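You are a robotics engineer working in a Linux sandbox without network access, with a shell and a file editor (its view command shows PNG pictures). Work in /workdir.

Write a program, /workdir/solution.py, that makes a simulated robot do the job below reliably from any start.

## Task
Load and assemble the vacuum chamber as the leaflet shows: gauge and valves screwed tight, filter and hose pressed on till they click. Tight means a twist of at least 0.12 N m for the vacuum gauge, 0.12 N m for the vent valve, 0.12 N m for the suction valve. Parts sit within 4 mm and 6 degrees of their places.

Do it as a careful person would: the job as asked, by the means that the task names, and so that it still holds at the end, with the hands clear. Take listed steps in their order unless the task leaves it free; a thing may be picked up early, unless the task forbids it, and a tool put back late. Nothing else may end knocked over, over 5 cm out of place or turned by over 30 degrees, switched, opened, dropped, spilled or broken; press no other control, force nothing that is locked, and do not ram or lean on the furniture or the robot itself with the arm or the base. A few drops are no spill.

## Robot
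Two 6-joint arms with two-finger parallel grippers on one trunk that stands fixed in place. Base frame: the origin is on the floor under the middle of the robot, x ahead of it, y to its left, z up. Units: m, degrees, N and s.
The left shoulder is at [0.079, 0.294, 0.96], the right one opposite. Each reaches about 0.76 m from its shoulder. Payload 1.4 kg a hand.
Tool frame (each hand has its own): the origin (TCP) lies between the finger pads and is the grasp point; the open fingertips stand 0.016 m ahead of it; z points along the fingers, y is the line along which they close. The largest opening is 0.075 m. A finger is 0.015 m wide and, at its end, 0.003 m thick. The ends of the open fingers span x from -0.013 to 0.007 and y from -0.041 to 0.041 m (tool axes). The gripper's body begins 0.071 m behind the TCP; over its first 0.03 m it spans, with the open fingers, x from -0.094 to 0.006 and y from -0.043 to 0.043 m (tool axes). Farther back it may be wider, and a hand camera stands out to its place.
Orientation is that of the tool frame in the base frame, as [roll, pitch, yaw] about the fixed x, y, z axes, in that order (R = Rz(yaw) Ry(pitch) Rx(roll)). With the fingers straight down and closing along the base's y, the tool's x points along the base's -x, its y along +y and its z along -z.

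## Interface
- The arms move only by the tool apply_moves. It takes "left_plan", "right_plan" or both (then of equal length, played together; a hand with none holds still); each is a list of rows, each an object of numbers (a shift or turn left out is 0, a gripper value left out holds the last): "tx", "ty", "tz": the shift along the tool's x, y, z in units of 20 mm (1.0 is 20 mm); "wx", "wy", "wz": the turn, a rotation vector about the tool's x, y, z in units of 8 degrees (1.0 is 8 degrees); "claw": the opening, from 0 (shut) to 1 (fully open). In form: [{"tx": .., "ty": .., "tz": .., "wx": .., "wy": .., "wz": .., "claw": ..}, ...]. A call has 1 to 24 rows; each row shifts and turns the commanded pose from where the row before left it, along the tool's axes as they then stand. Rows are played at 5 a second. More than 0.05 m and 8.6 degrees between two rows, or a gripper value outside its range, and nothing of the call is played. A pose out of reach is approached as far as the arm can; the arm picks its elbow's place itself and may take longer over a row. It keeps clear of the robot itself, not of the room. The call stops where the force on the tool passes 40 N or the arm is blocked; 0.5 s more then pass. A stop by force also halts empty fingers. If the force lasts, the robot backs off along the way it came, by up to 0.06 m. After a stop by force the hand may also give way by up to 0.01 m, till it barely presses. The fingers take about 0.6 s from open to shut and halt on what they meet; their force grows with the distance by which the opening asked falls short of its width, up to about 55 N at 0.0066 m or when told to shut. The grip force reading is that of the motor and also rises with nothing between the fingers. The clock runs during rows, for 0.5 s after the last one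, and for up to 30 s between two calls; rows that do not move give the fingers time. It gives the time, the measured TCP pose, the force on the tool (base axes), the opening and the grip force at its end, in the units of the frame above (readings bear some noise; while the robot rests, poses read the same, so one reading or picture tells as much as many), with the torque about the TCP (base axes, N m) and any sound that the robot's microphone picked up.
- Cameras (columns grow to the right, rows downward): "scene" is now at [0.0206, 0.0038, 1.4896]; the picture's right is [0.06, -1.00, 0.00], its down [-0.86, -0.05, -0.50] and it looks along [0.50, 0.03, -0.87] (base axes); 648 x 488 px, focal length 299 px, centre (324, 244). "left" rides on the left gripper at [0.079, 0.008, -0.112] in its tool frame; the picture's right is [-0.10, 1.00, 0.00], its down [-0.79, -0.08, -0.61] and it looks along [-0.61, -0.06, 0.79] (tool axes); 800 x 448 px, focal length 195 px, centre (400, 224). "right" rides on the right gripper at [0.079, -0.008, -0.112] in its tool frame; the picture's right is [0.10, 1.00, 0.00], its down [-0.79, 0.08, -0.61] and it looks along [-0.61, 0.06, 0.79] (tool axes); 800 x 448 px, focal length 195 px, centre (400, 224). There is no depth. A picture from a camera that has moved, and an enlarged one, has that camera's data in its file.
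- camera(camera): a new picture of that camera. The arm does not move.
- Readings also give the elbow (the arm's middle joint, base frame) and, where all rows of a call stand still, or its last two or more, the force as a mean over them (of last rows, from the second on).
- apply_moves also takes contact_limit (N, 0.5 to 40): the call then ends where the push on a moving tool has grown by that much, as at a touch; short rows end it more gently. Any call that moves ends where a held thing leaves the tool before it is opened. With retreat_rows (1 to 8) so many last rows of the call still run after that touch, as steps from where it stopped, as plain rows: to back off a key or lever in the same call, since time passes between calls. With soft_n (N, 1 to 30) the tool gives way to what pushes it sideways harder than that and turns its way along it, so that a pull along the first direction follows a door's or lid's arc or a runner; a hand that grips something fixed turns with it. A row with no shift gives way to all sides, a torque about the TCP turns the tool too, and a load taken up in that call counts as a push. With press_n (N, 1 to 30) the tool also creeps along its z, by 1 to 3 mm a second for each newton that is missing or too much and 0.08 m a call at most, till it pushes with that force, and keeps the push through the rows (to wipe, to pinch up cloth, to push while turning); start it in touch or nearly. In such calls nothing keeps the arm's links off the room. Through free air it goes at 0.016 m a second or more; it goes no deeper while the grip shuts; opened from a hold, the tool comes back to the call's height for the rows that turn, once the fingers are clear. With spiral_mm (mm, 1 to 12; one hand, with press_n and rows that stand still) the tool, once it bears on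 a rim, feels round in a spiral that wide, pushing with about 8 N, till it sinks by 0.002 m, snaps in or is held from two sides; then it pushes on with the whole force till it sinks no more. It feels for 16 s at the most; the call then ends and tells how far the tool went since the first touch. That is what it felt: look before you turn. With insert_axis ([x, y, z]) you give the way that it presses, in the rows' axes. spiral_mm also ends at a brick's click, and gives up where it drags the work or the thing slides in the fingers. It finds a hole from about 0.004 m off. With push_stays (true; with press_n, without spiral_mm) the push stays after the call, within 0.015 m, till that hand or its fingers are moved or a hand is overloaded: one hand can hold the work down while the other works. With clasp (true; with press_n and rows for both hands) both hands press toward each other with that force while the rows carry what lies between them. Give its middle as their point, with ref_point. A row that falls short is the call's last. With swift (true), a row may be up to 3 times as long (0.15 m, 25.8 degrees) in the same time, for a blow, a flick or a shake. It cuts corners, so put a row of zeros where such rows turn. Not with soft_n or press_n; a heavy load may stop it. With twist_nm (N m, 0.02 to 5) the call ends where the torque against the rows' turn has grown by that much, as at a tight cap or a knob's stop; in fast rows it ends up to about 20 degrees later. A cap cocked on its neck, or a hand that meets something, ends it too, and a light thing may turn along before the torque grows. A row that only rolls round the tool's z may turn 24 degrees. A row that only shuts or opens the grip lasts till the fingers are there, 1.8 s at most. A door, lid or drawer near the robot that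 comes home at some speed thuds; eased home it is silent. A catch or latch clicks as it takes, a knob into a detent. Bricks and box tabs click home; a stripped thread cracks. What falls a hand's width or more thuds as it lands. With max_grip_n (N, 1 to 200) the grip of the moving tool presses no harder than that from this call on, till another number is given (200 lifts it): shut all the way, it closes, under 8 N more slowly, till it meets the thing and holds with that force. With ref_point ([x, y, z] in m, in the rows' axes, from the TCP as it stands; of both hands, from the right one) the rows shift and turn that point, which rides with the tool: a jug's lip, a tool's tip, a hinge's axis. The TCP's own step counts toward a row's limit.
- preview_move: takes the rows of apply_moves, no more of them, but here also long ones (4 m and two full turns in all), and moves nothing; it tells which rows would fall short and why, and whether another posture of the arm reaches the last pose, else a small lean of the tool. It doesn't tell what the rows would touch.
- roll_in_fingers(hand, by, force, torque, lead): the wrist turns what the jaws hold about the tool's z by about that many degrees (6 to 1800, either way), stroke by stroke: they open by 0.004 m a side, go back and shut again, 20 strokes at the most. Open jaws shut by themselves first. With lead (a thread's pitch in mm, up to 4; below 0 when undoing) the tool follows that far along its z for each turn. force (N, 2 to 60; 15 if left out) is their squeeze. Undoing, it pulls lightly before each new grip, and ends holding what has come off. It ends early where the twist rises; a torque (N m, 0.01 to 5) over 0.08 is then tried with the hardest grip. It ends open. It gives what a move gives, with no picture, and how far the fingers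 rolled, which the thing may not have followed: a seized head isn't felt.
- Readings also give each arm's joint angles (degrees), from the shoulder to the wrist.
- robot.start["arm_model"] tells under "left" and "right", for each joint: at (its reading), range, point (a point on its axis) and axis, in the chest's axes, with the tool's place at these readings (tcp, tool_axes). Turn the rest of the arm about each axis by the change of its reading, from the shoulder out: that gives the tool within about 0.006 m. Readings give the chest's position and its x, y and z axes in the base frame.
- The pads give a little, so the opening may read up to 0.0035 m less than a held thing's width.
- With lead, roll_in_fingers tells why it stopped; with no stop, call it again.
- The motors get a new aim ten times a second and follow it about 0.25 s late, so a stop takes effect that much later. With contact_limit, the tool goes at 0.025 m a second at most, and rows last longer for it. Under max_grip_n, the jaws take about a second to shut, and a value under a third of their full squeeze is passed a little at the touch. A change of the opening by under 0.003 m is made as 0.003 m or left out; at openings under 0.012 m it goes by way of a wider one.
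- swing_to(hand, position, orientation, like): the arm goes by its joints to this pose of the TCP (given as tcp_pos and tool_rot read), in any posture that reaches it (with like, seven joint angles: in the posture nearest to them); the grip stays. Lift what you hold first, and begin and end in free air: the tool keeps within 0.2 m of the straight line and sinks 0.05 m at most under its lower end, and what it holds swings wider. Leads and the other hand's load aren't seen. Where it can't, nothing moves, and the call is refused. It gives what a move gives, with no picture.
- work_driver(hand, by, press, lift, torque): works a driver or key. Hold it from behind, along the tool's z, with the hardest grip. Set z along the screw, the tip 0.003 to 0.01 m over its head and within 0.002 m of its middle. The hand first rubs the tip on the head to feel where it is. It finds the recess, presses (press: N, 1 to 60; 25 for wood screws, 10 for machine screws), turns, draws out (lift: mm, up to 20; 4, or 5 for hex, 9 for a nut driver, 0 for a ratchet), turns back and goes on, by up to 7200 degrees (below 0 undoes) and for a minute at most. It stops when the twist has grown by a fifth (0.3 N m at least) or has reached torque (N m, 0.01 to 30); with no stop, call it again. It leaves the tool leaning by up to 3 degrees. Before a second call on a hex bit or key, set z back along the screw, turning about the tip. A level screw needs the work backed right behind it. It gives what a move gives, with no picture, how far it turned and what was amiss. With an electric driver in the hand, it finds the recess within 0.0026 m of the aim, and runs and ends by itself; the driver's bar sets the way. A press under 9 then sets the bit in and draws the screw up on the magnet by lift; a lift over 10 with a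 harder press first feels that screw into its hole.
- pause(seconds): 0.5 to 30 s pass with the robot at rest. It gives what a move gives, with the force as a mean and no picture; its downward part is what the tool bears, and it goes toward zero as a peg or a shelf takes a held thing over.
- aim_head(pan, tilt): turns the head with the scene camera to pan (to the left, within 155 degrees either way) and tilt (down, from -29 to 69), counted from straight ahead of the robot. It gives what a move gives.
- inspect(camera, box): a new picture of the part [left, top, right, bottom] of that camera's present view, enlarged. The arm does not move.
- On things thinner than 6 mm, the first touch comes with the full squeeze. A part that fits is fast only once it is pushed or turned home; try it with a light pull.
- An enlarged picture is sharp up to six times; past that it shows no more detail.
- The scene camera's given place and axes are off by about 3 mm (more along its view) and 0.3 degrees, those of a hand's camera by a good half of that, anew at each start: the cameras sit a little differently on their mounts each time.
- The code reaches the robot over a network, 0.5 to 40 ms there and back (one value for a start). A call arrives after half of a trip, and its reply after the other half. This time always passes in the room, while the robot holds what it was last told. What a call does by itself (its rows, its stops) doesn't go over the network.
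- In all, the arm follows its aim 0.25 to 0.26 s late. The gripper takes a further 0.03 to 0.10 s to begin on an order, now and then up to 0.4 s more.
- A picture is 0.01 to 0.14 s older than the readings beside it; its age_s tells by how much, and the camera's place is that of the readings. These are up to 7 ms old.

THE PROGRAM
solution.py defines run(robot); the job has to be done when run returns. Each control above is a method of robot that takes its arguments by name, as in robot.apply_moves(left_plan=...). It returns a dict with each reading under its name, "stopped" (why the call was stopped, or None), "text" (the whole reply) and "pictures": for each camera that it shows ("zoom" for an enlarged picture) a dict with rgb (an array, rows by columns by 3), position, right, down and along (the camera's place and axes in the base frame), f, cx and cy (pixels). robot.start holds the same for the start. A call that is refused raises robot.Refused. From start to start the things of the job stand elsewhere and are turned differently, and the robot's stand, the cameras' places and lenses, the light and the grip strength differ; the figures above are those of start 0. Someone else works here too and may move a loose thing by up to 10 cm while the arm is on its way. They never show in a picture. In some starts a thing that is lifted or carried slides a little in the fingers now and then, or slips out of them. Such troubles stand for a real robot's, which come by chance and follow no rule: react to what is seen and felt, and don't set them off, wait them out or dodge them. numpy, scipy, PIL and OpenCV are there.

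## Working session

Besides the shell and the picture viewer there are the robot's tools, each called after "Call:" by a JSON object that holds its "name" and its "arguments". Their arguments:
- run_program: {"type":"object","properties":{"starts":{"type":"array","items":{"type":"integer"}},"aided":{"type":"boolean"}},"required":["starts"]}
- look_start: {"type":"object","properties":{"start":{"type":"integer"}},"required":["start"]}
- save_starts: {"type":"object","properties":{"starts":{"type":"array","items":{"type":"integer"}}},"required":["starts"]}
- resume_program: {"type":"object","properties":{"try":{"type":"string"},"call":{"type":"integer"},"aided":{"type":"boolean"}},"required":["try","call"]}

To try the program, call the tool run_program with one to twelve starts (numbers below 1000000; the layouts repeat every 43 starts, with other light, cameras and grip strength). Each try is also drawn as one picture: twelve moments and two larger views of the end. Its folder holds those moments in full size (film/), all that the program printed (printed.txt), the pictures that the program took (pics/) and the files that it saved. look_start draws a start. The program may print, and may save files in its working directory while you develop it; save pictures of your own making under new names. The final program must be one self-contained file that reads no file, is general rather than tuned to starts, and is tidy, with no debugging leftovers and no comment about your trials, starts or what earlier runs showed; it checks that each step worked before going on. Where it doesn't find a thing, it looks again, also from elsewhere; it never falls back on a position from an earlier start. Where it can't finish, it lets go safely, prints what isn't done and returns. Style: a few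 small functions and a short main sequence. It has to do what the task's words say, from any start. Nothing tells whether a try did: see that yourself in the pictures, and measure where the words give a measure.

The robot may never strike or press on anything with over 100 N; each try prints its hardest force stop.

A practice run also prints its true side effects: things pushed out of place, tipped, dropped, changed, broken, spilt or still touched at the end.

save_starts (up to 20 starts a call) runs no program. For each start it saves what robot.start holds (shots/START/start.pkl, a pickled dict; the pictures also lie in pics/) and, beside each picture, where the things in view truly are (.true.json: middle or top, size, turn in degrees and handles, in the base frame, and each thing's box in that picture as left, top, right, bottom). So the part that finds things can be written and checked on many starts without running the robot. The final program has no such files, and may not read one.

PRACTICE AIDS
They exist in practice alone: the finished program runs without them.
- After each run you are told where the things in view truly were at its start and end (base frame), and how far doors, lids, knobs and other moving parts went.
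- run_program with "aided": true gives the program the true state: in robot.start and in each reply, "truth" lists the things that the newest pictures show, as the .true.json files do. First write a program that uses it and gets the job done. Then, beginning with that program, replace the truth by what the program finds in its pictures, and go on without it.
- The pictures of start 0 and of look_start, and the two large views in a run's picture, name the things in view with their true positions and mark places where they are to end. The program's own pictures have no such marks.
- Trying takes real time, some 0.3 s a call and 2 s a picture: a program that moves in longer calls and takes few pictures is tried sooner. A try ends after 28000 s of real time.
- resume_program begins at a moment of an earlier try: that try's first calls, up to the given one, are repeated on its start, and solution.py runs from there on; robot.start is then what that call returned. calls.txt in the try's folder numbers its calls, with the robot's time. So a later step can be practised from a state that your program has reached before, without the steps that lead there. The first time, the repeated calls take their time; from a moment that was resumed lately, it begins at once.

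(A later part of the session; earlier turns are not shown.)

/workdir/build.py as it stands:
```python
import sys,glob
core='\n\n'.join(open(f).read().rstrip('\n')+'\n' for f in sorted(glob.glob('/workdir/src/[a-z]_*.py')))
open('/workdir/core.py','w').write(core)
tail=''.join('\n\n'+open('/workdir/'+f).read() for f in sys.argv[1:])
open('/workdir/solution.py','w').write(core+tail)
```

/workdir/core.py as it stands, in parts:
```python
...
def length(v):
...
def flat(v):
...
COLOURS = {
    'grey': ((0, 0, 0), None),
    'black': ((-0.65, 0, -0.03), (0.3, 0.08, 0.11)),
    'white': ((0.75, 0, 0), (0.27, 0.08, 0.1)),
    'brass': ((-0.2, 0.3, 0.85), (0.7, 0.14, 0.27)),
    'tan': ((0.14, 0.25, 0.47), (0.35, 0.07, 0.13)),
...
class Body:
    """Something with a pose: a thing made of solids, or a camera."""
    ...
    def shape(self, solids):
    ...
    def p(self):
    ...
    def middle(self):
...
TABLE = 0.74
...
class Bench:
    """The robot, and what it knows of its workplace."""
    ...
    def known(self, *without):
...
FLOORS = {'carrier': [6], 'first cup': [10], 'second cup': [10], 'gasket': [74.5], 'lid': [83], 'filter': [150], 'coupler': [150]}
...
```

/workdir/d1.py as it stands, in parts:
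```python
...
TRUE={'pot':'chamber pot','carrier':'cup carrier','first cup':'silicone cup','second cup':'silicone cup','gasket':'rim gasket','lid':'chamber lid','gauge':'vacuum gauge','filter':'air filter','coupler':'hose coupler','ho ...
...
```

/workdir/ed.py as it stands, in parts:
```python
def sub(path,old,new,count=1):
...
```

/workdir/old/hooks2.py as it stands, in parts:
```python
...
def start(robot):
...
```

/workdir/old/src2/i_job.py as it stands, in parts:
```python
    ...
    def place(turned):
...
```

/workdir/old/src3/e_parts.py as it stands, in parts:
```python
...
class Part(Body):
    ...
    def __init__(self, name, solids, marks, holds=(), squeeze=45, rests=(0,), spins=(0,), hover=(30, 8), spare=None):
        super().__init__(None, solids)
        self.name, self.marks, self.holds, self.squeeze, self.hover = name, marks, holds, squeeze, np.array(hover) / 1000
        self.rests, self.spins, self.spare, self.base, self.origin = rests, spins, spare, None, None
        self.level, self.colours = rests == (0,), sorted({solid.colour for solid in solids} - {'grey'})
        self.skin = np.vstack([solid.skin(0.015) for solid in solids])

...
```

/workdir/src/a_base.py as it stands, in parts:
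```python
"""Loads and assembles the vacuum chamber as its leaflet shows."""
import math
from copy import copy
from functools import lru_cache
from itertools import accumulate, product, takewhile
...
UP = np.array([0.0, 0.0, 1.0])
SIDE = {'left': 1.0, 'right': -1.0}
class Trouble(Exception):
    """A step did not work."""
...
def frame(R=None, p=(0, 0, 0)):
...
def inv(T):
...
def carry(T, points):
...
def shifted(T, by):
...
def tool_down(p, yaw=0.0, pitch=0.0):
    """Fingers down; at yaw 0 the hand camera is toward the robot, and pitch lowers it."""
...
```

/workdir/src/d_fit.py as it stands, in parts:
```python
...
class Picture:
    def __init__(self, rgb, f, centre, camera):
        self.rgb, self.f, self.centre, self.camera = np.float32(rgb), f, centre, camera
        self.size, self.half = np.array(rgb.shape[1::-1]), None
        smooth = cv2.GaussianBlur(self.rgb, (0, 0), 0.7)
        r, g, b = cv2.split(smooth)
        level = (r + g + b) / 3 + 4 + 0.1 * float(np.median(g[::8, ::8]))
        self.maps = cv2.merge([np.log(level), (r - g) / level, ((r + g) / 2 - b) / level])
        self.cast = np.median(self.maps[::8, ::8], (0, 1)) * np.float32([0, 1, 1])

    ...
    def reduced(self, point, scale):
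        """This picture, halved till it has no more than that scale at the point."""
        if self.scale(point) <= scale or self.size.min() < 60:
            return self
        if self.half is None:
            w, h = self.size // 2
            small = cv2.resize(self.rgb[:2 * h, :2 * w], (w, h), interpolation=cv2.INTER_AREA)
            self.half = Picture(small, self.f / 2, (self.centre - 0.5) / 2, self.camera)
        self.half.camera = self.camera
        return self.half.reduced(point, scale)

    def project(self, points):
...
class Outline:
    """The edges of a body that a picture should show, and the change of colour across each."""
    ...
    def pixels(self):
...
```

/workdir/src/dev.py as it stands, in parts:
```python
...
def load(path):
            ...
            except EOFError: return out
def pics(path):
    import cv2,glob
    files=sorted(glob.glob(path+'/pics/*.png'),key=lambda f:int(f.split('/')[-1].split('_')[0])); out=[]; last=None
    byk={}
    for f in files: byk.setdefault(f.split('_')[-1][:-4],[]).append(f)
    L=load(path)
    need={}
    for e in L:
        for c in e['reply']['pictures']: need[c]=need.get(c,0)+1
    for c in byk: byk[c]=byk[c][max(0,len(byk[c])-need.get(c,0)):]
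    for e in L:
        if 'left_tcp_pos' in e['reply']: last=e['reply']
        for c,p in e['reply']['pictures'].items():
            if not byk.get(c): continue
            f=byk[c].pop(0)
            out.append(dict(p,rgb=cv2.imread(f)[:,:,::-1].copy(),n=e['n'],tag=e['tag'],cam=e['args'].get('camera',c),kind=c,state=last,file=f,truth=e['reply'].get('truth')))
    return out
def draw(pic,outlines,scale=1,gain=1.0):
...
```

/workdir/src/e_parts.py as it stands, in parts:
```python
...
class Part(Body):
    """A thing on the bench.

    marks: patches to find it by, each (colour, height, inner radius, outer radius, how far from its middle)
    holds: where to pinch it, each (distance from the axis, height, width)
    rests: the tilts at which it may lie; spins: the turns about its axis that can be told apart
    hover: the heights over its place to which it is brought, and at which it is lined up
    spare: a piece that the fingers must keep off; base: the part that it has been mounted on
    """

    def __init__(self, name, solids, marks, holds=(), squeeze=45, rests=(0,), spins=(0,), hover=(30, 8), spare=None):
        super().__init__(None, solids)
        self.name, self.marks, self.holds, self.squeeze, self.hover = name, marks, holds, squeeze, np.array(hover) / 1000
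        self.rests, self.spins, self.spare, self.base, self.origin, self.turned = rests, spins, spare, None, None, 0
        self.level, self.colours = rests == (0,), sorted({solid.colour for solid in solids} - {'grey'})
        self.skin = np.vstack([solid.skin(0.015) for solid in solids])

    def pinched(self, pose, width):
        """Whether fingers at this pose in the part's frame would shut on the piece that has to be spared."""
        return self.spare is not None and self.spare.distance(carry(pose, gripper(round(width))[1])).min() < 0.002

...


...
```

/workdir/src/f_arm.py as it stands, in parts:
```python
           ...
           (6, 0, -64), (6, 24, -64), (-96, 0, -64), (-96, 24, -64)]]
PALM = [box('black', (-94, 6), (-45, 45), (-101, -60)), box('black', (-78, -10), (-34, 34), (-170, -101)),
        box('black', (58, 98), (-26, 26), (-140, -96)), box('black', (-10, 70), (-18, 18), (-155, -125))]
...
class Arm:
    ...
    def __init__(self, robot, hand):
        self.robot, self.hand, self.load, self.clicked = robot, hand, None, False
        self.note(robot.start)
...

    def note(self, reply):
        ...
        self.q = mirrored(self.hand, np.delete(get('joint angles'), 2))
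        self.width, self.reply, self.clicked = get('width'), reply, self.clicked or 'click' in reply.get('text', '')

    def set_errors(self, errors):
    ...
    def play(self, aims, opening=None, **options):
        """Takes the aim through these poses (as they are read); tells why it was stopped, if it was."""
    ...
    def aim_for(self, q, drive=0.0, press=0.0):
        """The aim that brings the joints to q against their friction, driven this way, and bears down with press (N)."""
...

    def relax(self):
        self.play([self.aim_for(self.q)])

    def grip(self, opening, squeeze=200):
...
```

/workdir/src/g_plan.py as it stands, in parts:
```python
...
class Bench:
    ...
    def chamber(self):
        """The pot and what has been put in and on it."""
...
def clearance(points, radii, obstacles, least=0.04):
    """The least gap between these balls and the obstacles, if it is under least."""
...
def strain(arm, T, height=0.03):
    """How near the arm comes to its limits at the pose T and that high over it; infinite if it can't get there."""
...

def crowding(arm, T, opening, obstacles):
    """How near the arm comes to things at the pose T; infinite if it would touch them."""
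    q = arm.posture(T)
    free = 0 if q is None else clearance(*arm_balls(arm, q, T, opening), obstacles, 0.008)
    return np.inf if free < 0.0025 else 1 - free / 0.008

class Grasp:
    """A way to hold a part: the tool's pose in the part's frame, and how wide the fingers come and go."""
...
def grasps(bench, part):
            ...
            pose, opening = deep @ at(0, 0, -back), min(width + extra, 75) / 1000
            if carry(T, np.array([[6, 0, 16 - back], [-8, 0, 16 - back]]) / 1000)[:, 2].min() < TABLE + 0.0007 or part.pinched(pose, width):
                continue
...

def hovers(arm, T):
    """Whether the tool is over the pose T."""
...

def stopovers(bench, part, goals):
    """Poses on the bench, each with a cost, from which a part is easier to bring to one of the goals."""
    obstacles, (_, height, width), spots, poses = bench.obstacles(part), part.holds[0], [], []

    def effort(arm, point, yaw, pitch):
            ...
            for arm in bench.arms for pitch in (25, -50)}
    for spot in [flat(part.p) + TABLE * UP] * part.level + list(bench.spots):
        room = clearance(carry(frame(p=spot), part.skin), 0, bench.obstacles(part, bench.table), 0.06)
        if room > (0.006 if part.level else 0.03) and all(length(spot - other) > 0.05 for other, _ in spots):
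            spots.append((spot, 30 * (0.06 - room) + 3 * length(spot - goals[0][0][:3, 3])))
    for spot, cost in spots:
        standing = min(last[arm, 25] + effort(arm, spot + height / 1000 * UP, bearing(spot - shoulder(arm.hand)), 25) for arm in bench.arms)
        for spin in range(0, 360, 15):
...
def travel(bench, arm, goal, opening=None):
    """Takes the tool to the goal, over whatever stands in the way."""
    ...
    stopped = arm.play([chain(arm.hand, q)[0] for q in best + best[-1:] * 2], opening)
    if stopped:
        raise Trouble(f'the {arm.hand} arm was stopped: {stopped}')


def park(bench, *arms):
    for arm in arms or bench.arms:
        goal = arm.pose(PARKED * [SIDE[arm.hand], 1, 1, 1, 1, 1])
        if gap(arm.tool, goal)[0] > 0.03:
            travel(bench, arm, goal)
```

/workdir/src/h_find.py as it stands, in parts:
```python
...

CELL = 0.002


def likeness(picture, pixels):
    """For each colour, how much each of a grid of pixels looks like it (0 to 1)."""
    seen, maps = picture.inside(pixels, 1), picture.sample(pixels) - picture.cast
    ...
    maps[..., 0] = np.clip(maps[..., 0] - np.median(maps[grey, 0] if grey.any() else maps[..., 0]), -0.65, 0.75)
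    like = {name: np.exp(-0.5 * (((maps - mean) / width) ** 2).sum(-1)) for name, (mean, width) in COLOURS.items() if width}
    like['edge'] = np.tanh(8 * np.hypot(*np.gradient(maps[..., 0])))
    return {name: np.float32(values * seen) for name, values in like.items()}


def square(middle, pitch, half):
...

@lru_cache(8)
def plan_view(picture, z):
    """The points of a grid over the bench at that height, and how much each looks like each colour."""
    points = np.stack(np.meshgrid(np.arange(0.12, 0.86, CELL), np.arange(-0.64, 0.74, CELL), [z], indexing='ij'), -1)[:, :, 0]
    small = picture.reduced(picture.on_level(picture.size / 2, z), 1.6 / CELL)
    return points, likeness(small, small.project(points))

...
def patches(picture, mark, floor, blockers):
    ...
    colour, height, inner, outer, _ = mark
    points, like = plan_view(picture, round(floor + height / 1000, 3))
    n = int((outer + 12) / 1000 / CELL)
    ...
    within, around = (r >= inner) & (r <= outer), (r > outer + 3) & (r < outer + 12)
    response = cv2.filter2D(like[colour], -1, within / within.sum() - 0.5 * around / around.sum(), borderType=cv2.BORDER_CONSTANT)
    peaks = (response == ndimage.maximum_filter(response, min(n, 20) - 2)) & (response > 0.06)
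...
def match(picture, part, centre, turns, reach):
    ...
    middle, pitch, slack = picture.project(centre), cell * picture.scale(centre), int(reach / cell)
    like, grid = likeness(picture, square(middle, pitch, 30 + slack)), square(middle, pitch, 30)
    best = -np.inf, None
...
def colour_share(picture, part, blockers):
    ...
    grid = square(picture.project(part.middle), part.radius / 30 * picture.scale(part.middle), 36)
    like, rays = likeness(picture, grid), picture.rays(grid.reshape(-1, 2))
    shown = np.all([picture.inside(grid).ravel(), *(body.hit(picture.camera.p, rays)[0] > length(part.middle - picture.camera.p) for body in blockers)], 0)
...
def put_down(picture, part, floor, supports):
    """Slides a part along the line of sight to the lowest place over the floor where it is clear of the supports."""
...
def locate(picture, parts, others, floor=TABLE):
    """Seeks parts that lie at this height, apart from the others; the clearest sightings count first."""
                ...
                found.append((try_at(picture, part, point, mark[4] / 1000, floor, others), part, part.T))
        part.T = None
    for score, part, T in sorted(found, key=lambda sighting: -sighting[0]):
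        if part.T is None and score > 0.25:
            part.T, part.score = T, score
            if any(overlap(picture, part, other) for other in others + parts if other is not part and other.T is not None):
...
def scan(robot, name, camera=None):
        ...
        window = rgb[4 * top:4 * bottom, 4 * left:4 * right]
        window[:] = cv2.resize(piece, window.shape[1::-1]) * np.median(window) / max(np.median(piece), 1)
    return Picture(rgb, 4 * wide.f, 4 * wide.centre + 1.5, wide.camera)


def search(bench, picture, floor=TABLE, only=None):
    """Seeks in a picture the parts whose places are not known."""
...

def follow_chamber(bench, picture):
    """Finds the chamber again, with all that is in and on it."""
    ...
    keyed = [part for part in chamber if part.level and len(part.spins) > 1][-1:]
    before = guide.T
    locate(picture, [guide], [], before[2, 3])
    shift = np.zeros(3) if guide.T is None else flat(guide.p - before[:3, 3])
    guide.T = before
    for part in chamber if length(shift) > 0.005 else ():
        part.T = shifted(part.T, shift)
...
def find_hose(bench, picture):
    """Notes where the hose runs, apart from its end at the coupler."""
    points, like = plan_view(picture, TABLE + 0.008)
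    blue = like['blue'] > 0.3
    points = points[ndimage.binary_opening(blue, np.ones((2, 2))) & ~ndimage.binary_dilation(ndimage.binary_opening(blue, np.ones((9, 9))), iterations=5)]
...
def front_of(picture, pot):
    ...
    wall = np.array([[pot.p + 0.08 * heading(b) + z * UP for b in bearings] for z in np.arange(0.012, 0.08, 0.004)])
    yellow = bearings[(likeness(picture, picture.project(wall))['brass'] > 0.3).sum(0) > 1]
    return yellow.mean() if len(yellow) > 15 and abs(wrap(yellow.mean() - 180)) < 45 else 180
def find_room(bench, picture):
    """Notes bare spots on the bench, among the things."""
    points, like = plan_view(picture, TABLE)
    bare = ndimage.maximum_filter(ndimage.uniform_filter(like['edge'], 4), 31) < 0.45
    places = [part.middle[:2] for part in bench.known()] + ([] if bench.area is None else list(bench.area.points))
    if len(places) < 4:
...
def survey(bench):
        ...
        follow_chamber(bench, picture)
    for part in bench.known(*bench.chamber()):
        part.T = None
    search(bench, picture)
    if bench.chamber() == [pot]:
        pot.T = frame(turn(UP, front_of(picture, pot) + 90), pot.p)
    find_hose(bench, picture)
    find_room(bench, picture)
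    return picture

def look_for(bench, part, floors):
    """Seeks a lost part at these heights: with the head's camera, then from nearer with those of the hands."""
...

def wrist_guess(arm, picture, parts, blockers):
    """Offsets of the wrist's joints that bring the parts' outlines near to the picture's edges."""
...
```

View /workdir/v/m.png

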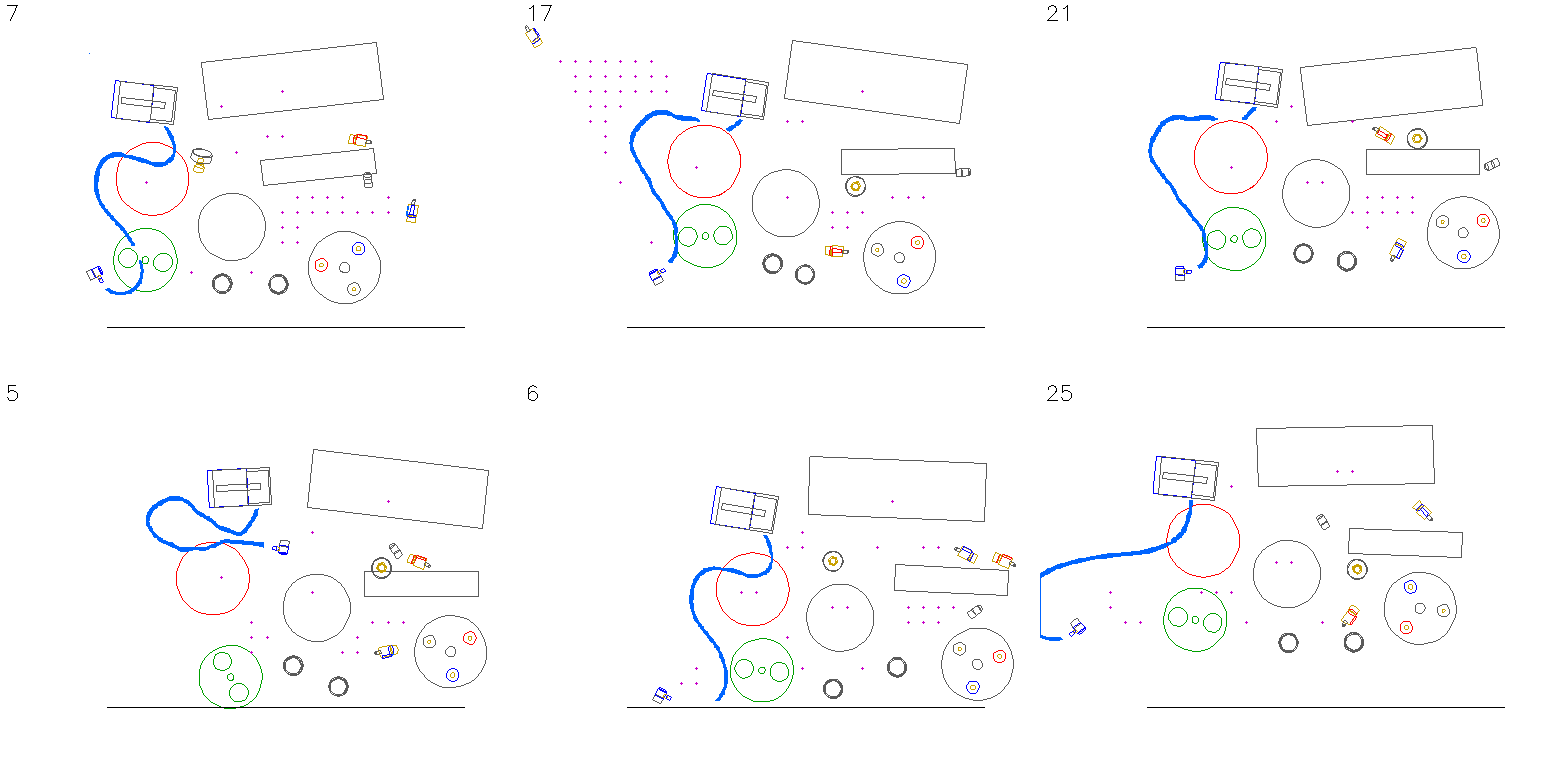

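```bash
cd /workdir; cat ed.py; grep -h "TEXT" runs/032_start*/out.txt | sed -e 's/^.*TEXT //; s/[0-9.]\+/N/g' | cut -c1-130 | sort | uniq -c | sort -rn | head -20; cat > p6.py <<'EOF'
from d1 import *; import core, cProfile, pstats, resource
class Rb:
    pass
P=dev.pics('runs/032_start17')[:14]; print([(p['n'],p['kind'],p['rgb'].shape) for p in P])
EOF
python p6.py; cat d1.py | head -30
```

```text
def sub(path,old,new,count=1):
    s=open('/workdir/'+path).read(); assert old in s,(path,old); open('/workdir/'+path,'w').write(s.replace(old,new,count))
    100 stops so far: N, the hardest at N N
     10 stops so far: N
      3 stops so far: N, the hardest at N N | stopped in row N (left hand): the force on the tool passed its limit at N N (the readings ar
      2 stopped in row N (right hand): the held thing left the tool; the commanded pose is now the measured one
      2 right hand out of reach, approached as far as the arm can: row N (row N: the arm can't take that pose from this posture; short by 
      1 stops so far: N, the hardest at N N | stopped in row N (left hand): the held thing left the tool; the commanded pose is now the me
      1 stops so far: N, the hardest at N N | stopped in row N (left hand): the force on the tool changed by as much as was asked; the com
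      1 stopped in row N (right hand): the force on the tool changed by as much as was asked; the commanded pose now lies on the row's lin
      1 right hand out of reach, approached as far as the arm can: row N (row N: the arm is stretched; short by N m and N degrees) | stops
      1 left hand out of reach, approached as far as the arm can: row N (row N: the arm would meet the robot's body; short by N m and N de
      1 heard: thud | stops so far: N
      1 heard: snap | stops so far: N, the hardest at N N
      1 heard: snap | stops so far: N | stopped in row N (right hand): the arm was blocked; the commanded pose is now the measured one
      1 heard: snap
[(0, 'scene', (488, 648, 3)), (0, 'right', (448, 800, 3)), (0, 'left', (448, 800, 3)), (4, 'scene', (488, 648, 3)), (5, 'zoom', (488, 648, 3)), (6, 'zoom', (488, 648, 3)), (7, 'zoom', (488, 648, 3)), (8, 'zoom', (488, 648, 3)), (9, 'zoom', (488, 648, 3)), (10, 'zoom', (488, 648, 3)), (11, 'zoom', (488, 648, 3)), (12, 'zoom', (488, 648, 3)), (14, 'left', (448, 800, 3)), (16, 'left', (448, 800, 3))]
from scans import *; from core import *; import time,dev
TRUE={'pot':'chamber pot','carrier':'cup carrier','first cup':'silicone cup','second cup':'silicone cup','gasket':'rim gasket','lid':'chamber lid','gauge':'vacuum gauge','filter':'air filter','coupler':'hose coupler','holder':'fittings holder','pump':'vacuum pump'}
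class Replay:
    def __init__(s,n):
        s.wide,s.big,_,s.arms=scan_(n); s.start=pickle.load(open('shots/%d/start.pkl'%n,'rb'))
        s.full=cv2.resize(s.wide['rgb'],None,fx=6,fy=6,interpolation=cv2.INTER_CUBIC).astype(np.float32)
        for i in range(3):
            for j in range(5):
                t=s.big['rgb'][486*i:486*i+486,648*j:648*j+648]; w=s.full[648+486*i:648+486*i+486,324+648*j:324+648*j+648]; w[:]=t*np.median(w)/np.median(t)
    def camera(s,camera): return {'pictures':{'scene':s.wide}}
    def aim_head(s,**k): pass
    def inspect(s,camera,box):
        l,t,r,b=box; k=648/(r-l); rgb=cv2.resize(s.full[6*t:6*b,6*l:6*r],(648,488),interpolation=cv2.INTER_AREA).clip(0,255).astype(np.uint8)
        return {'pictures':{'zoom':dict(s.wide,rgb=rgb,f=s.wide['f']*k,cx=(324-l)*k,cy=(244-t)*k)}}
import scans; scan_=scans.scan
def setup(n):
    r=Replay(n); b=Bench(r); b.head=None
    for a,(q,read) in zip(b.arms,r.arms): a.q,a.read,a.aim=q,read,read
    return b
def dist(n,part,T):
    c=carry(T,part.pivot); L=[length(flat(c-t['centre'])) for t in truths(n) if t['name']==TRUE.get(part.name,part.name)]
    return round(1000*min(L)) if L else -1
if __name__=='__main__':
  for n in map(int,sys.argv[1:]):
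    b=setup(n); pic=scan(b.robot,'scene'); t0=time.time(); search(b,pic)
    print(n,'%.0fs'%(time.time()-t0),' '.join('%s %s'%(p.name[:4],'%.2f(%d)'%(p.score,dist(n,p,p.T)) if p.T is not None else '---') for p in b.parts.values()),flush=True)
```

```bash
cd /workdir; python - <<'EOF'
from ed import sub
# pictures: less memory
sub('src/d_fit.py','''        self.rgb, self.f, self.centre, self.camera = np.float32(rgb), f, centre, camera
        self.size, self.half = np.array(rgb.shape[1::-1]), None
        smooth = cv2.GaussianBlur(self.rgb, (0, 0), 0.7)
        r, g, b = cv2.split(smooth)
        level = (r + g + b) / 3 + 4 + 0.1 * float(np.median(g[::8, ::8]))
        self.maps = cv2.merge([np.log(level), (r - g) / level, ((r + g) / 2 - b) / level])
        self.cast''','''        self.rgb, self.f, self.centre, self.camera = rgb, f, centre, camera
        self.size, self.half = np.array(rgb.shape[1::-1]), None
        self.maps = cv2.transform(np.float32(rgb), np.array([[1 / 3, 1 / 3, 1 / 3], [1, -1, 0], [0.5, 0.5, -1]]))
        cv2.GaussianBlur(self.maps, (0, 0), 0.7, dst=self.maps)
        level = self.maps[..., :1] + np.float32(4 + 0.1 * np.median(rgb[::8, ::8, 1]))
        self.maps /= level
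        np.log(level, out=self.maps[..., :1])
        self.cast''')
sub('src/d_fit.py','cv2.resize(self.rgb[:2 * h, :2 * w], (w, h)','cv2.resize(np.float32(self.rgb[:2 * h, :2 * w]), (w, h)')
sub('src/h_find.py','''def likeness(picture, pixels):
    """For each colour, how much each of a grid of pixels looks like it (0 to 1)."""''','''def likeness(picture, pixels, colours):
    """For each of these colours, how much each of a grid of pixels looks like it (0 to 1)."""''')
sub('src/h_find.py','''    like = {name: np.exp(-0.5 * (((maps - mean) / width) ** 2).sum(-1)) for name, (mean, width) in COLOURS.items() if width}
    like['edge'] = np.tanh(8 * np.hypot(*np.gradient(maps[..., 0])))
    return {name: np.float32(values * seen) for name, values in like.items()}
''','''
    def like(colour):
        if colour == 'edge':
            return np.tanh(8 * np.hypot(*np.gradient(maps[..., 0])))
        mean, width = np.float32(COLOURS[colour])
        return np.exp(-0.5 * (((maps - mean) / width) ** 2).sum(-1))
    return {colour: like(colour) * seen for colour in colours}
''')
sub('src/h_find.py','''@lru_cache(8)
def plan_view(picture, z):
    """The points of a grid over the bench at that height, and how much each looks like each colour."""''','''def plan_view(picture, z, colour):
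    """The points of a grid over the bench at that height, and how much each looks like this colour."""''')
sub('src/h_find.py','return points, likeness(small, small.project(points))','return points, likeness(small, small.project(points), [colour])[colour]')
sub('src/h_find.py','plan_view(picture, round(floor + height / 1000, 3))','plan_view(picture, floor + height / 1000, colour)')
sub('src/h_find.py','cv2.filter2D(like[colour],','cv2.filter2D(like,')
sub('src/h_find.py','square(middle, pitch, 30 + slack)), square','square(middle, pitch, 30 + slack), part.colours), square')
sub('src/h_find.py','likeness(picture, grid), picture.rays','likeness(picture, grid, part.colours), picture.rays')
sub('src/h_find.py','''plan_view(picture, TABLE + 0.008)
    blue = like['blue'] > 0.3''','''plan_view(picture, TABLE + 0.008, 'blue')
    blue = like > 0.3''')
sub('src/h_find.py',"picture.project(wall))['brass']","picture.project(wall), ['brass'])['brass']")
sub('src/h_find.py',"plan_view(picture, TABLE)\n","plan_view(picture, TABLE, 'edge')\n")
sub('src/h_find.py',"uniform_filter(like['edge'], 4)","uniform_filter(like, 4)")
sub('src/h_find.py','''window[:] = cv2.resize(piece, window.shape[1::-1]) * np.median(window) / max(np.median(piece), 1)
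    return Picture(rgb, 4 * wide.f, 4 * wide.centre + 1.5, wide.camera)''','''window[:] = cv2.convertScaleAbs(cv2.resize(piece, window.shape[1::-1]), alpha=np.median(window) / max(np.median(piece), 1))
    bottom = int(np.clip(pixels[:, 1].max() + 30, 30, wide.size[1]))
    return Picture(rgb[:4 * bottom], 4 * wide.f, 4 * wide.centre + 1.5, wide.camera)''')
EOF
python build.py; cat > p6.py <<'EOF'
from d1 import *; import core, cProfile, pstats, resource
class Rb:
    def __init__(s,run,first=4):
        s.P=[p for p in dev.pics('runs/'+run) if first<=p['n']<first+14]; s.start=pickle.load(open('shots/0/start.pkl','rb')); s.truth=[t for p in s.P[:1] for t in p['truth']]
    def camera(s,camera): return {'pictures':{'scene':s.P.pop(0)}}
    def inspect(s,camera,box): return {'pictures':{'zoom':s.P.pop(0)}}
def err(r,p):
    L=[length(flat(p.middle-t['centre'])) for t in r.truth if t['name']==TRUE.get(p.name,p.name)]; return round(1000*min(L)) if L else -1
if __name__=='__main__':
  core.park=lambda *a:0
  for run in sys.argv[1:]:
    r=Rb(run); b=Bench(r); t0=time.process_time(); pr=cProfile.Profile(); pic=pr.runcall(survey,b)
    print(run,'%.0fs'%(time.process_time()-t0),pic.size,' '.join('%s %s'%(p.name[:4],'%.2f(%d)'%(p.score,err(r,p)) if p.T is not None else '---') for p in b.parts.values()),flush=True)
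    cv2.imwrite('v/scan_%s.jpg'%run,dev.draw(pic,[Outline(pic,p) for p in b.known()],gain=min(2.5,110/np.median(pic.rgb))))
  pstats.Stats(pr).sort_stats('cumtime').print_stats(14)
EOF
sed -i 's/def pics(path):/def pics(path,upto=1e9):/; s/^    for e in L:\n        if .left_tcp/XX/' src/dev.py; python - <<'EOF'
from ed import sub
sub('src/dev.py',"        if 'left_tcp_pos' in e['reply']: last=e['reply']","        if e['n']>upto: break\n        if 'left_tcp_pos' in e['reply']: last=e['reply']")
sub('p6.py',"dev.pics('runs/'+run)","dev.pics('runs/'+run,first+14)")
EOF
/usr/bin/time -f "%M kB" python p6.py 032_start17 032_start25 2>&1 | cut -c1-200 | grep -v "^$"
```

```text
bash: line 287: /usr/bin/time: No such file or directory
```

```bash
cd /workdir; echo "  print(resource.getrusage(0).ru_maxrss//1024,'MB')" >> p6.py; python p6.py 032_start17 032_start25 2>&1 | cut -c1-200 | grep -v "^$"; OMP_NUM_THREADS=1 OPENBLAS_NUM_THREADS=1 python p6.py 032_start25 | head -1; env | grep -i thread
```

```text
032_start17 25s [2592 1448] carr 0.83(4) gask 0.79(5) pump 0.41(-1) leaf 0.67(-1) firs 0.84(4) seco 0.76(4) lid 0.54(6) pot 0.50(5) hold 0.67(-1) gaug 0.69(6) suct 0.30(674) vent 0.64(7) filt 0.73(8) 
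032_start25 26s [2592 1472] carr 0.84(3) gask 0.74(3) pump 0.42(-1) leaf 0.67(-1) firs 0.78(2) seco 0.68(3) lid 0.55(3) pot 0.49(6) hold 0.76(-1) gaug 0.63(3) suct 0.69(8) vent 0.65(4) filt 0.72(3) co
         9566277 function calls (9525794 primitive calls) in 20.975 seconds
   Ordered by: cumulative time
   List reduced from 342 to 14 due to restriction <14>
   ncalls  tottime  percall  cumtime  percall filename:lineno(function)
        1    0.000    0.000   20.975   20.975 /workdir/core.py:1266(survey)
        1    0.000    0.000   20.756   20.756 /workdir/core.py:1206(search)
       10    0.001    0.000   20.756    2.076 /workdir/core.py:1176(locate)
      110    0.003    0.000   20.136    0.183 /workdir/core.py:1161(try_at)
      106    0.044    0.000   10.047    0.095 /workdir/core.py:1095(match)
       85    0.002    0.000    8.671    0.102 /workdir/core.py:1152(settle)
    13382    0.043    0.000    8.234    0.001 {built-in method builtins.sum}
    33857    0.041    0.000    7.941    0.000 /workdir/core.py:1104(<genexpr>)
    23192    7.899    0.000    7.899    0.000 {matchTemplate}
     1323    0.109    0.000    6.322    0.005 /workdir/core.py:443(__init__)
    15241    0.650    0.000    4.994    0.000 /workdir/core.py:342(hit)
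59287/19023    0.009    0.000    4.768    0.000 {built-in method builtins.max}
       46    0.000    0.000    4.767    0.104 /workdir/core.py:1129(spin_to_fit)
      898    0.003    0.000    4.764    0.005 /workdir/core.py:1133(score)
359 MB
032_start25 22s [2592 1472] carr 0.84(3) gask 0.74(3) pump 0.42(-1) leaf 0.67(-1) firs 0.78(2) seco 0.68(3) lid 0.55(3) pot 0.49(6) hold 0.76(-1) gaug 0.63(3) suct 0.69(8) vent 0.65(4) filt 0.72(3) coup 0.70(10)Exception ignored on flushing sys.stdout:
BrokenPipeError: [Errno 32] Broken pipe
```

```bash
cd /workdir; python - <<'EOF'
from p6 import *
r=Rb('032_start17'); print([(t['name'],t['centre'],t['tilt']) for t in r.truth if 'valve' in t['name'] or 'holder' in t['name'] or 'filter' in t['name']])
im=cv2.imread('v/scan_032_start17.jpg'); cv2.imwrite('v/m.jpg',cv2.resize(im[650:1300,1250:2150],None,fx=1.1,fy=1.1))
EOF
```

```text
[('vent valve', [0.358, -0.079, 0.75], 91), ('suction valve', [0.595, 0.032, 0.75], 91), ('air filter', [0.545, -0.382, 0.749], 93)]
```

View /workdir/v/m.jpg

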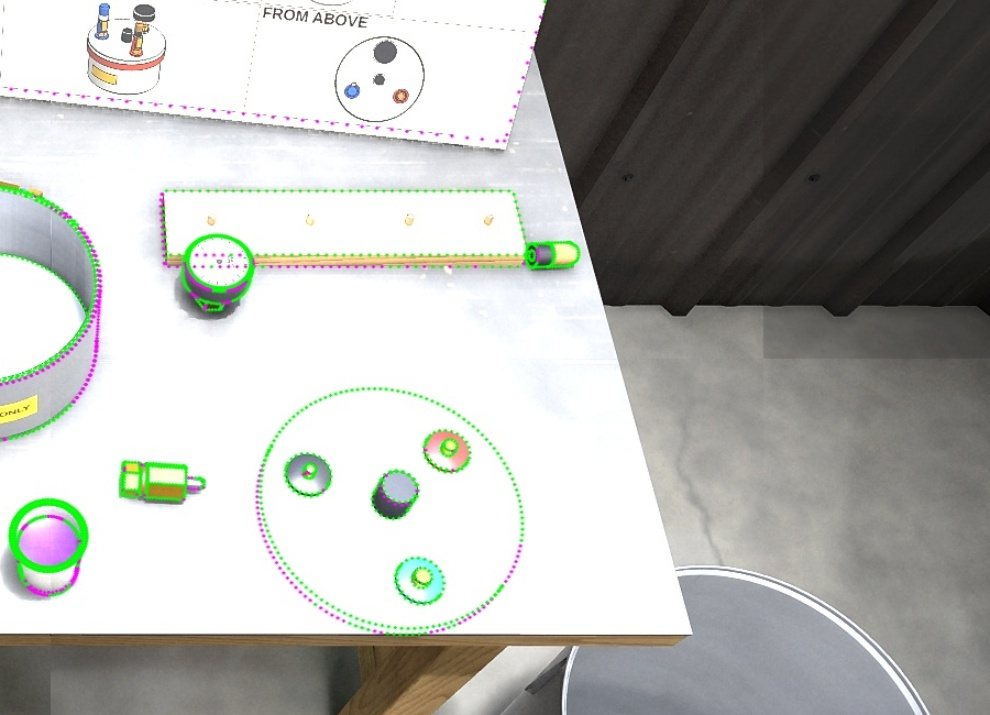

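```bash
cd /workdir; python - <<'EOF'
from ed import sub
import re
sub('src/a_base.py','from copy import copy','from contextlib import suppress\nfrom copy import copy')
# --- arm
sub('src/f_arm.py',"self.robot, self.hand, self.load, self.clicked = robot, hand, None, False","self.robot, self.hand, self.load, self.held = robot, hand, None, None")
sub('src/f_arm.py',"""        self.width, self.reply, self.clicked = get('width'), reply, self.clicked or 'click' in reply.get('text', '')
""","""        self.width, self.reply = get('width'), reply
        if self.load and re.search('heard:.*(snap|click)', reply['text']):
            self.load.clicked = True
""")
sub('src/a_base.py','import math\n','import math\nimport re\n')
sub('src/f_arm.py',"""            if stopped:
                self.aim = self.read
                return stopped
            self.aim = part[-1]
""","""            if stopped:
                return self.recover(stopped)
            self.aim = part[-1]

    def recover(self, stopped):
        \"\"\"Makes the pose at which the arm was stopped its aim.\"\"\"
        position, orientation, joints = ([float(x) for x in self.reply[f'{self.hand}_{name}']] for name in ('tcp_pos', 'tool_rot', 'joint angles'))
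        self.aim = self.read
        with suppress(self.robot.Refused):
            self.note(self.robot.swing_to(hand=self.hand, position=position, orientation=orientation, like=joints))
        if 'left the tool' in stopped and self.load and not self.load.clicked:
            lost, self.load = self.load, None
            raise Trouble(f'the {lost.name} has slipped out of the fingers')
        return stopped
""")
sub('src/f_arm.py',"""    def relax(self):
        self.play([self.aim_for(self.q)])
""","""    def relax(self):
        self.play([self.aim_for(self.q)])
""")
# --- parts
sub('src/e_parts.py',"""        self.rests, self.spins, self.spare, self.base, self.origin, self.turned = rests, spins, spare, None, None, 0
""","""        self.rests, self.spins, self.spare, self.base, self.origin = rests, spins, spare, None, None
        self.score, self.turned, self.clicked = 0, 0, False
""")
sub('src/e_parts.py',"""    spare: a piece that the fingers must keep off; base: the part that it has been mounted on
""","""    spare: a piece that the fingers must keep off; base: the part that it has been mounted on
    score: how well it fitted the picture in which it was last seen (0 to 1)
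""")
# --- planning
sub('src/g_plan.py','''def crowding(arm, T, opening, obstacles):
    """How near the arm comes to things at the pose T; infinite if it would touch them."""''','''def crowding(arm, T, opening, obstacles):
    """How near the arm comes to things at the pose T; infinite if it would touch them. A grasp that has been taken is judged mildly."""''')
sub('src/g_plan.py',"return np.inf if free < 0.0025 else 1 - free / 0.008","return np.inf if free < (0.0005 if arm.load else 0.0025) else 1 - free / 0.008")
sub('src/g_plan.py','''def hovers(arm, T):''','''def snatches(bench, part, points):
    """Rough grasps that get one of these points, on the part or on its hose, between the fingertips; the best first."""
    found, obstacles = [], bench.obstacles(part, bench.hose)
    for (k, point), yaw, pitch, arm in product(enumerate(points), range(0, 360, 10), range(-40, 51, 10), bench.arms):
        T = tool_down(point, yaw, pitch)
        T = shifted(T, T[:3, 2] * (TABLE + 0.001 - carry(T, FINGERTIP)[:, 2].min()) / T[2, 2])
        if (cost := strain(arm, T) + 0.2 * k + abs(pitch) / 60) < np.inf:
            opening = next((o for o in (0.032, 0.042, 0.054, 0.068) if crowding(arm, T, o, [part, bench.hose]) < 0.5), None)
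            if opening and (cost := cost + 40 * opening + crowding(arm, T, opening, obstacles)) < np.inf:
                found.append(Grasp(arm, part, inv(part.T) @ T, opening - 0.009, opening, cost))
    return sorted(found, key=lambda grasp: grasp.cost)


def hovers(arm, T):''')
sub('src/g_plan.py',"carry(T, np.array([[6, 0, 16 - back], [-8, 0, 16 - back]]) / 1000)[:, 2].min() < TABLE + 0.0007","carry(resting @ pose, FINGERTIP)[:, 2].min() < TABLE + 0.0007")
sub('src/f_arm.py',"PALM = [","FINGERTIP = np.array([(6, 0, 16), (-8, 0, 16)]) / 1000\nPALM = [")
sub('src/g_plan.py','''def stopovers(bench, part, goals):
    """Poses on the bench, each with a cost, from which a part is easier to bring to one of the goals."""
    obstacles, (_, height, width), spots, poses = bench.obstacles(part), part.holds[0], [], []
''','''def free_spots(bench, part, near):
    """Spots on the bench with room for the part, each with a cost that grows with its distance from a point."""
    spots = []
    for spot in [flat(part.p) + TABLE * UP] * part.level + list(bench.spots):
        room = clearance(carry(frame(p=spot), part.skin), 0, bench.obstacles(part, bench.table), 0.06)
        if room > (0.006 if part.level else 0.03) and all(length(spot - other) > 0.05 for other, _ in spots):
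            spots.append((spot, 30 * (0.06 - room) + 3 * length(spot - near)))
    return spots


def stopovers(bench, part, goals):
    """Poses on the bench, each with a cost, from which a part is easier to bring to one of the goals."""
    obstacles, (_, height, width), poses = bench.obstacles(part), part.holds[0], []
''')
sub('src/g_plan.py','''    for spot in [flat(part.p) + TABLE * UP] * part.level + list(bench.spots):
        room = clearance(carry(frame(p=spot), part.skin), 0, bench.obstacles(part, bench.table), 0.06)
        if room > (0.006 if part.level else 0.03) and all(length(spot - other) > 0.05 for other, _ in spots):
            spots.append((spot, 30 * (0.06 - room) + 3 * length(spot - goals[0][0][:3, 3])))
    for spot, cost in spots:
''','''    for spot, cost in free_spots(bench, part, goals[0][0][:3, 3]):
''')
# --- finding
sub('src/h_find.py',"""        part.T = None
    for score, part, T in sorted(found""","""        part.T, part.score = None, 0
    for score, part, T in sorted(found""")
sub('src/h_find.py',"""                part.T = None


def scan""","""                part.T, part.score = None, 0


def scan""")
s=open('src/h_find.py').read(); a=s.index('def look_for'); b=s.index('def wrist_guess')
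s=s[:a]+'''def look_from(bench, arm, x, y):
    """A sharp picture of the bench from the camera of a hand, taken over this place."""
    park(bench, *(other for other in bench.arms if other is not arm))
    travel(bench, arm, tool_down([x, y * SIDE[arm.hand], TABLE + 0.23], 0, 20 + 150 * max(0, x - 0.45)))
    return scan(bench.robot, arm.hand, Body(arm.tool @ arm.eye))


def look_for(bench, part):
    """Seeks a part that has not been seen clearly, from nearer and from other sides, on the bench and on the chamber."""
    for (x, y), arm in product(((0.58, 0.2), (0.42, 0.42), (0.36, 0.12)), bench.arms):
        if part.score > CLEAR or part.base:
            break
        with suppress(Trouble):
            search(bench, look_from(bench, arm, x, y), [part], floors(bench, part))
    if part.T is None:
        raise Trouble(f'the {part.name} is nowhere to be seen')
    part.score = max(part.score, CLEAR + 0.01)


'''+s[b:]
a=s.index('def search'); b=s.index('def follow_chamber')
s=s[:a]+'''def floors(bench, part):
    """The heights at which a part may have come to lie."""
    return [TABLE, *(TABLE + height / 1000 for height in FLOORS.get(part.name, [100]))]


def search(bench, picture, parts, heights=(TABLE,)):
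    """Seeks these parts in a picture; each keeps its clearest sighting."""
    for floor, group in product(heights, [[part] for part in parts if part.level] + [[part for part in parts if not part.level]]):
        supports = [part for part in [bench.parts['holder'], *bench.chamber() * (floor > TABLE)] if part.T is not None and part not in group]
        former = [(part.score, part.T) for part in group]
        locate(picture, group, bench.known(*supports, *group), floor)
        for part, (score, T) in zip(group, former):
            if part.score > score + 0.1 * (floor > TABLE):
                put_down(picture, part, floor, supports)
            else:
                part.score, part.T = score, T


'''+s[b:]
s=s.replace('''    for part in bench.known(*bench.chamber()):
        part.T = None
    search(bench, picture)
''','''    for part in bench.known(*bench.chamber()):
        part.T, part.score = None, 0
    search(bench, picture, [part for part in bench.parts.values() if part.T is None and part.base is None])
    for part in bench.parts.values():
        if part.holds and not part.base and part.score < CLEAR:
            search(bench, picture, [part], floors(bench, part)[1:])
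''').replace("CELL = 0.002\n","CELL = 0.002\nCLEAR = 0.42\nFLOORS = {'carrier': [6], 'first cup': [10], 'second cup': [10], 'gasket': [74.5], 'lid': [83], 'filter': [100, 150], 'coupler': [100, 150]}\n")
s=s.replace("    before = guide.T\n    locate(picture, [guide], [], before[2, 3])","    before, score = guide.T, guide.score\n    locate(picture, [guide], [], before[2, 3])").replace("    guide.T = before\n","    guide.T, guide.score = before, score\n")
s=s.replace("places = [part.middle[:2] for part in bench.known()] +","places = [part.middle[:2] for part in bench.known() if part.score > CLEAR or part.level] +")
open('src/h_find.py','w').write(s)
EOF
grep -n "look_for\|search(" src/*.py *.py | grep -v "^core\|^solution" | cut -c1-140
```

```text
src/f_arm.py:47:        if self.load and re.search('heard:.*(snap|click)', reply['text']):
src/h_find.py:183:def search(bench, picture, parts, heights=(TABLE,)):
src/h_find.py:253:    search(bench, picture, [part for part in bench.parts.values() if part.T is None and part.base is None])
src/h_find.py:256:            search(bench, picture, [part], floors(bench, part)[1:])
src/h_find.py:271:def look_for(bench, part):
src/h_find.py:277:            search(bench, look_from(bench, arm, x, y), [part], floors(bench, part))
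src/j_steps.py:45:        look_for(bench, part, [TABLE])
src/k_main.py:37:            look_for(bench, bench.parts['pot'], [TABLE])
src/k_main.py:38:            look_for(bench, part, [TABLE, TABLE + FLOORS.get(part.name, [100])[0] / 1000])
d1.py:25:    b=setup(n); pic=scan(b.robot,'scene'); t0=time.time(); search(b,pic)
```

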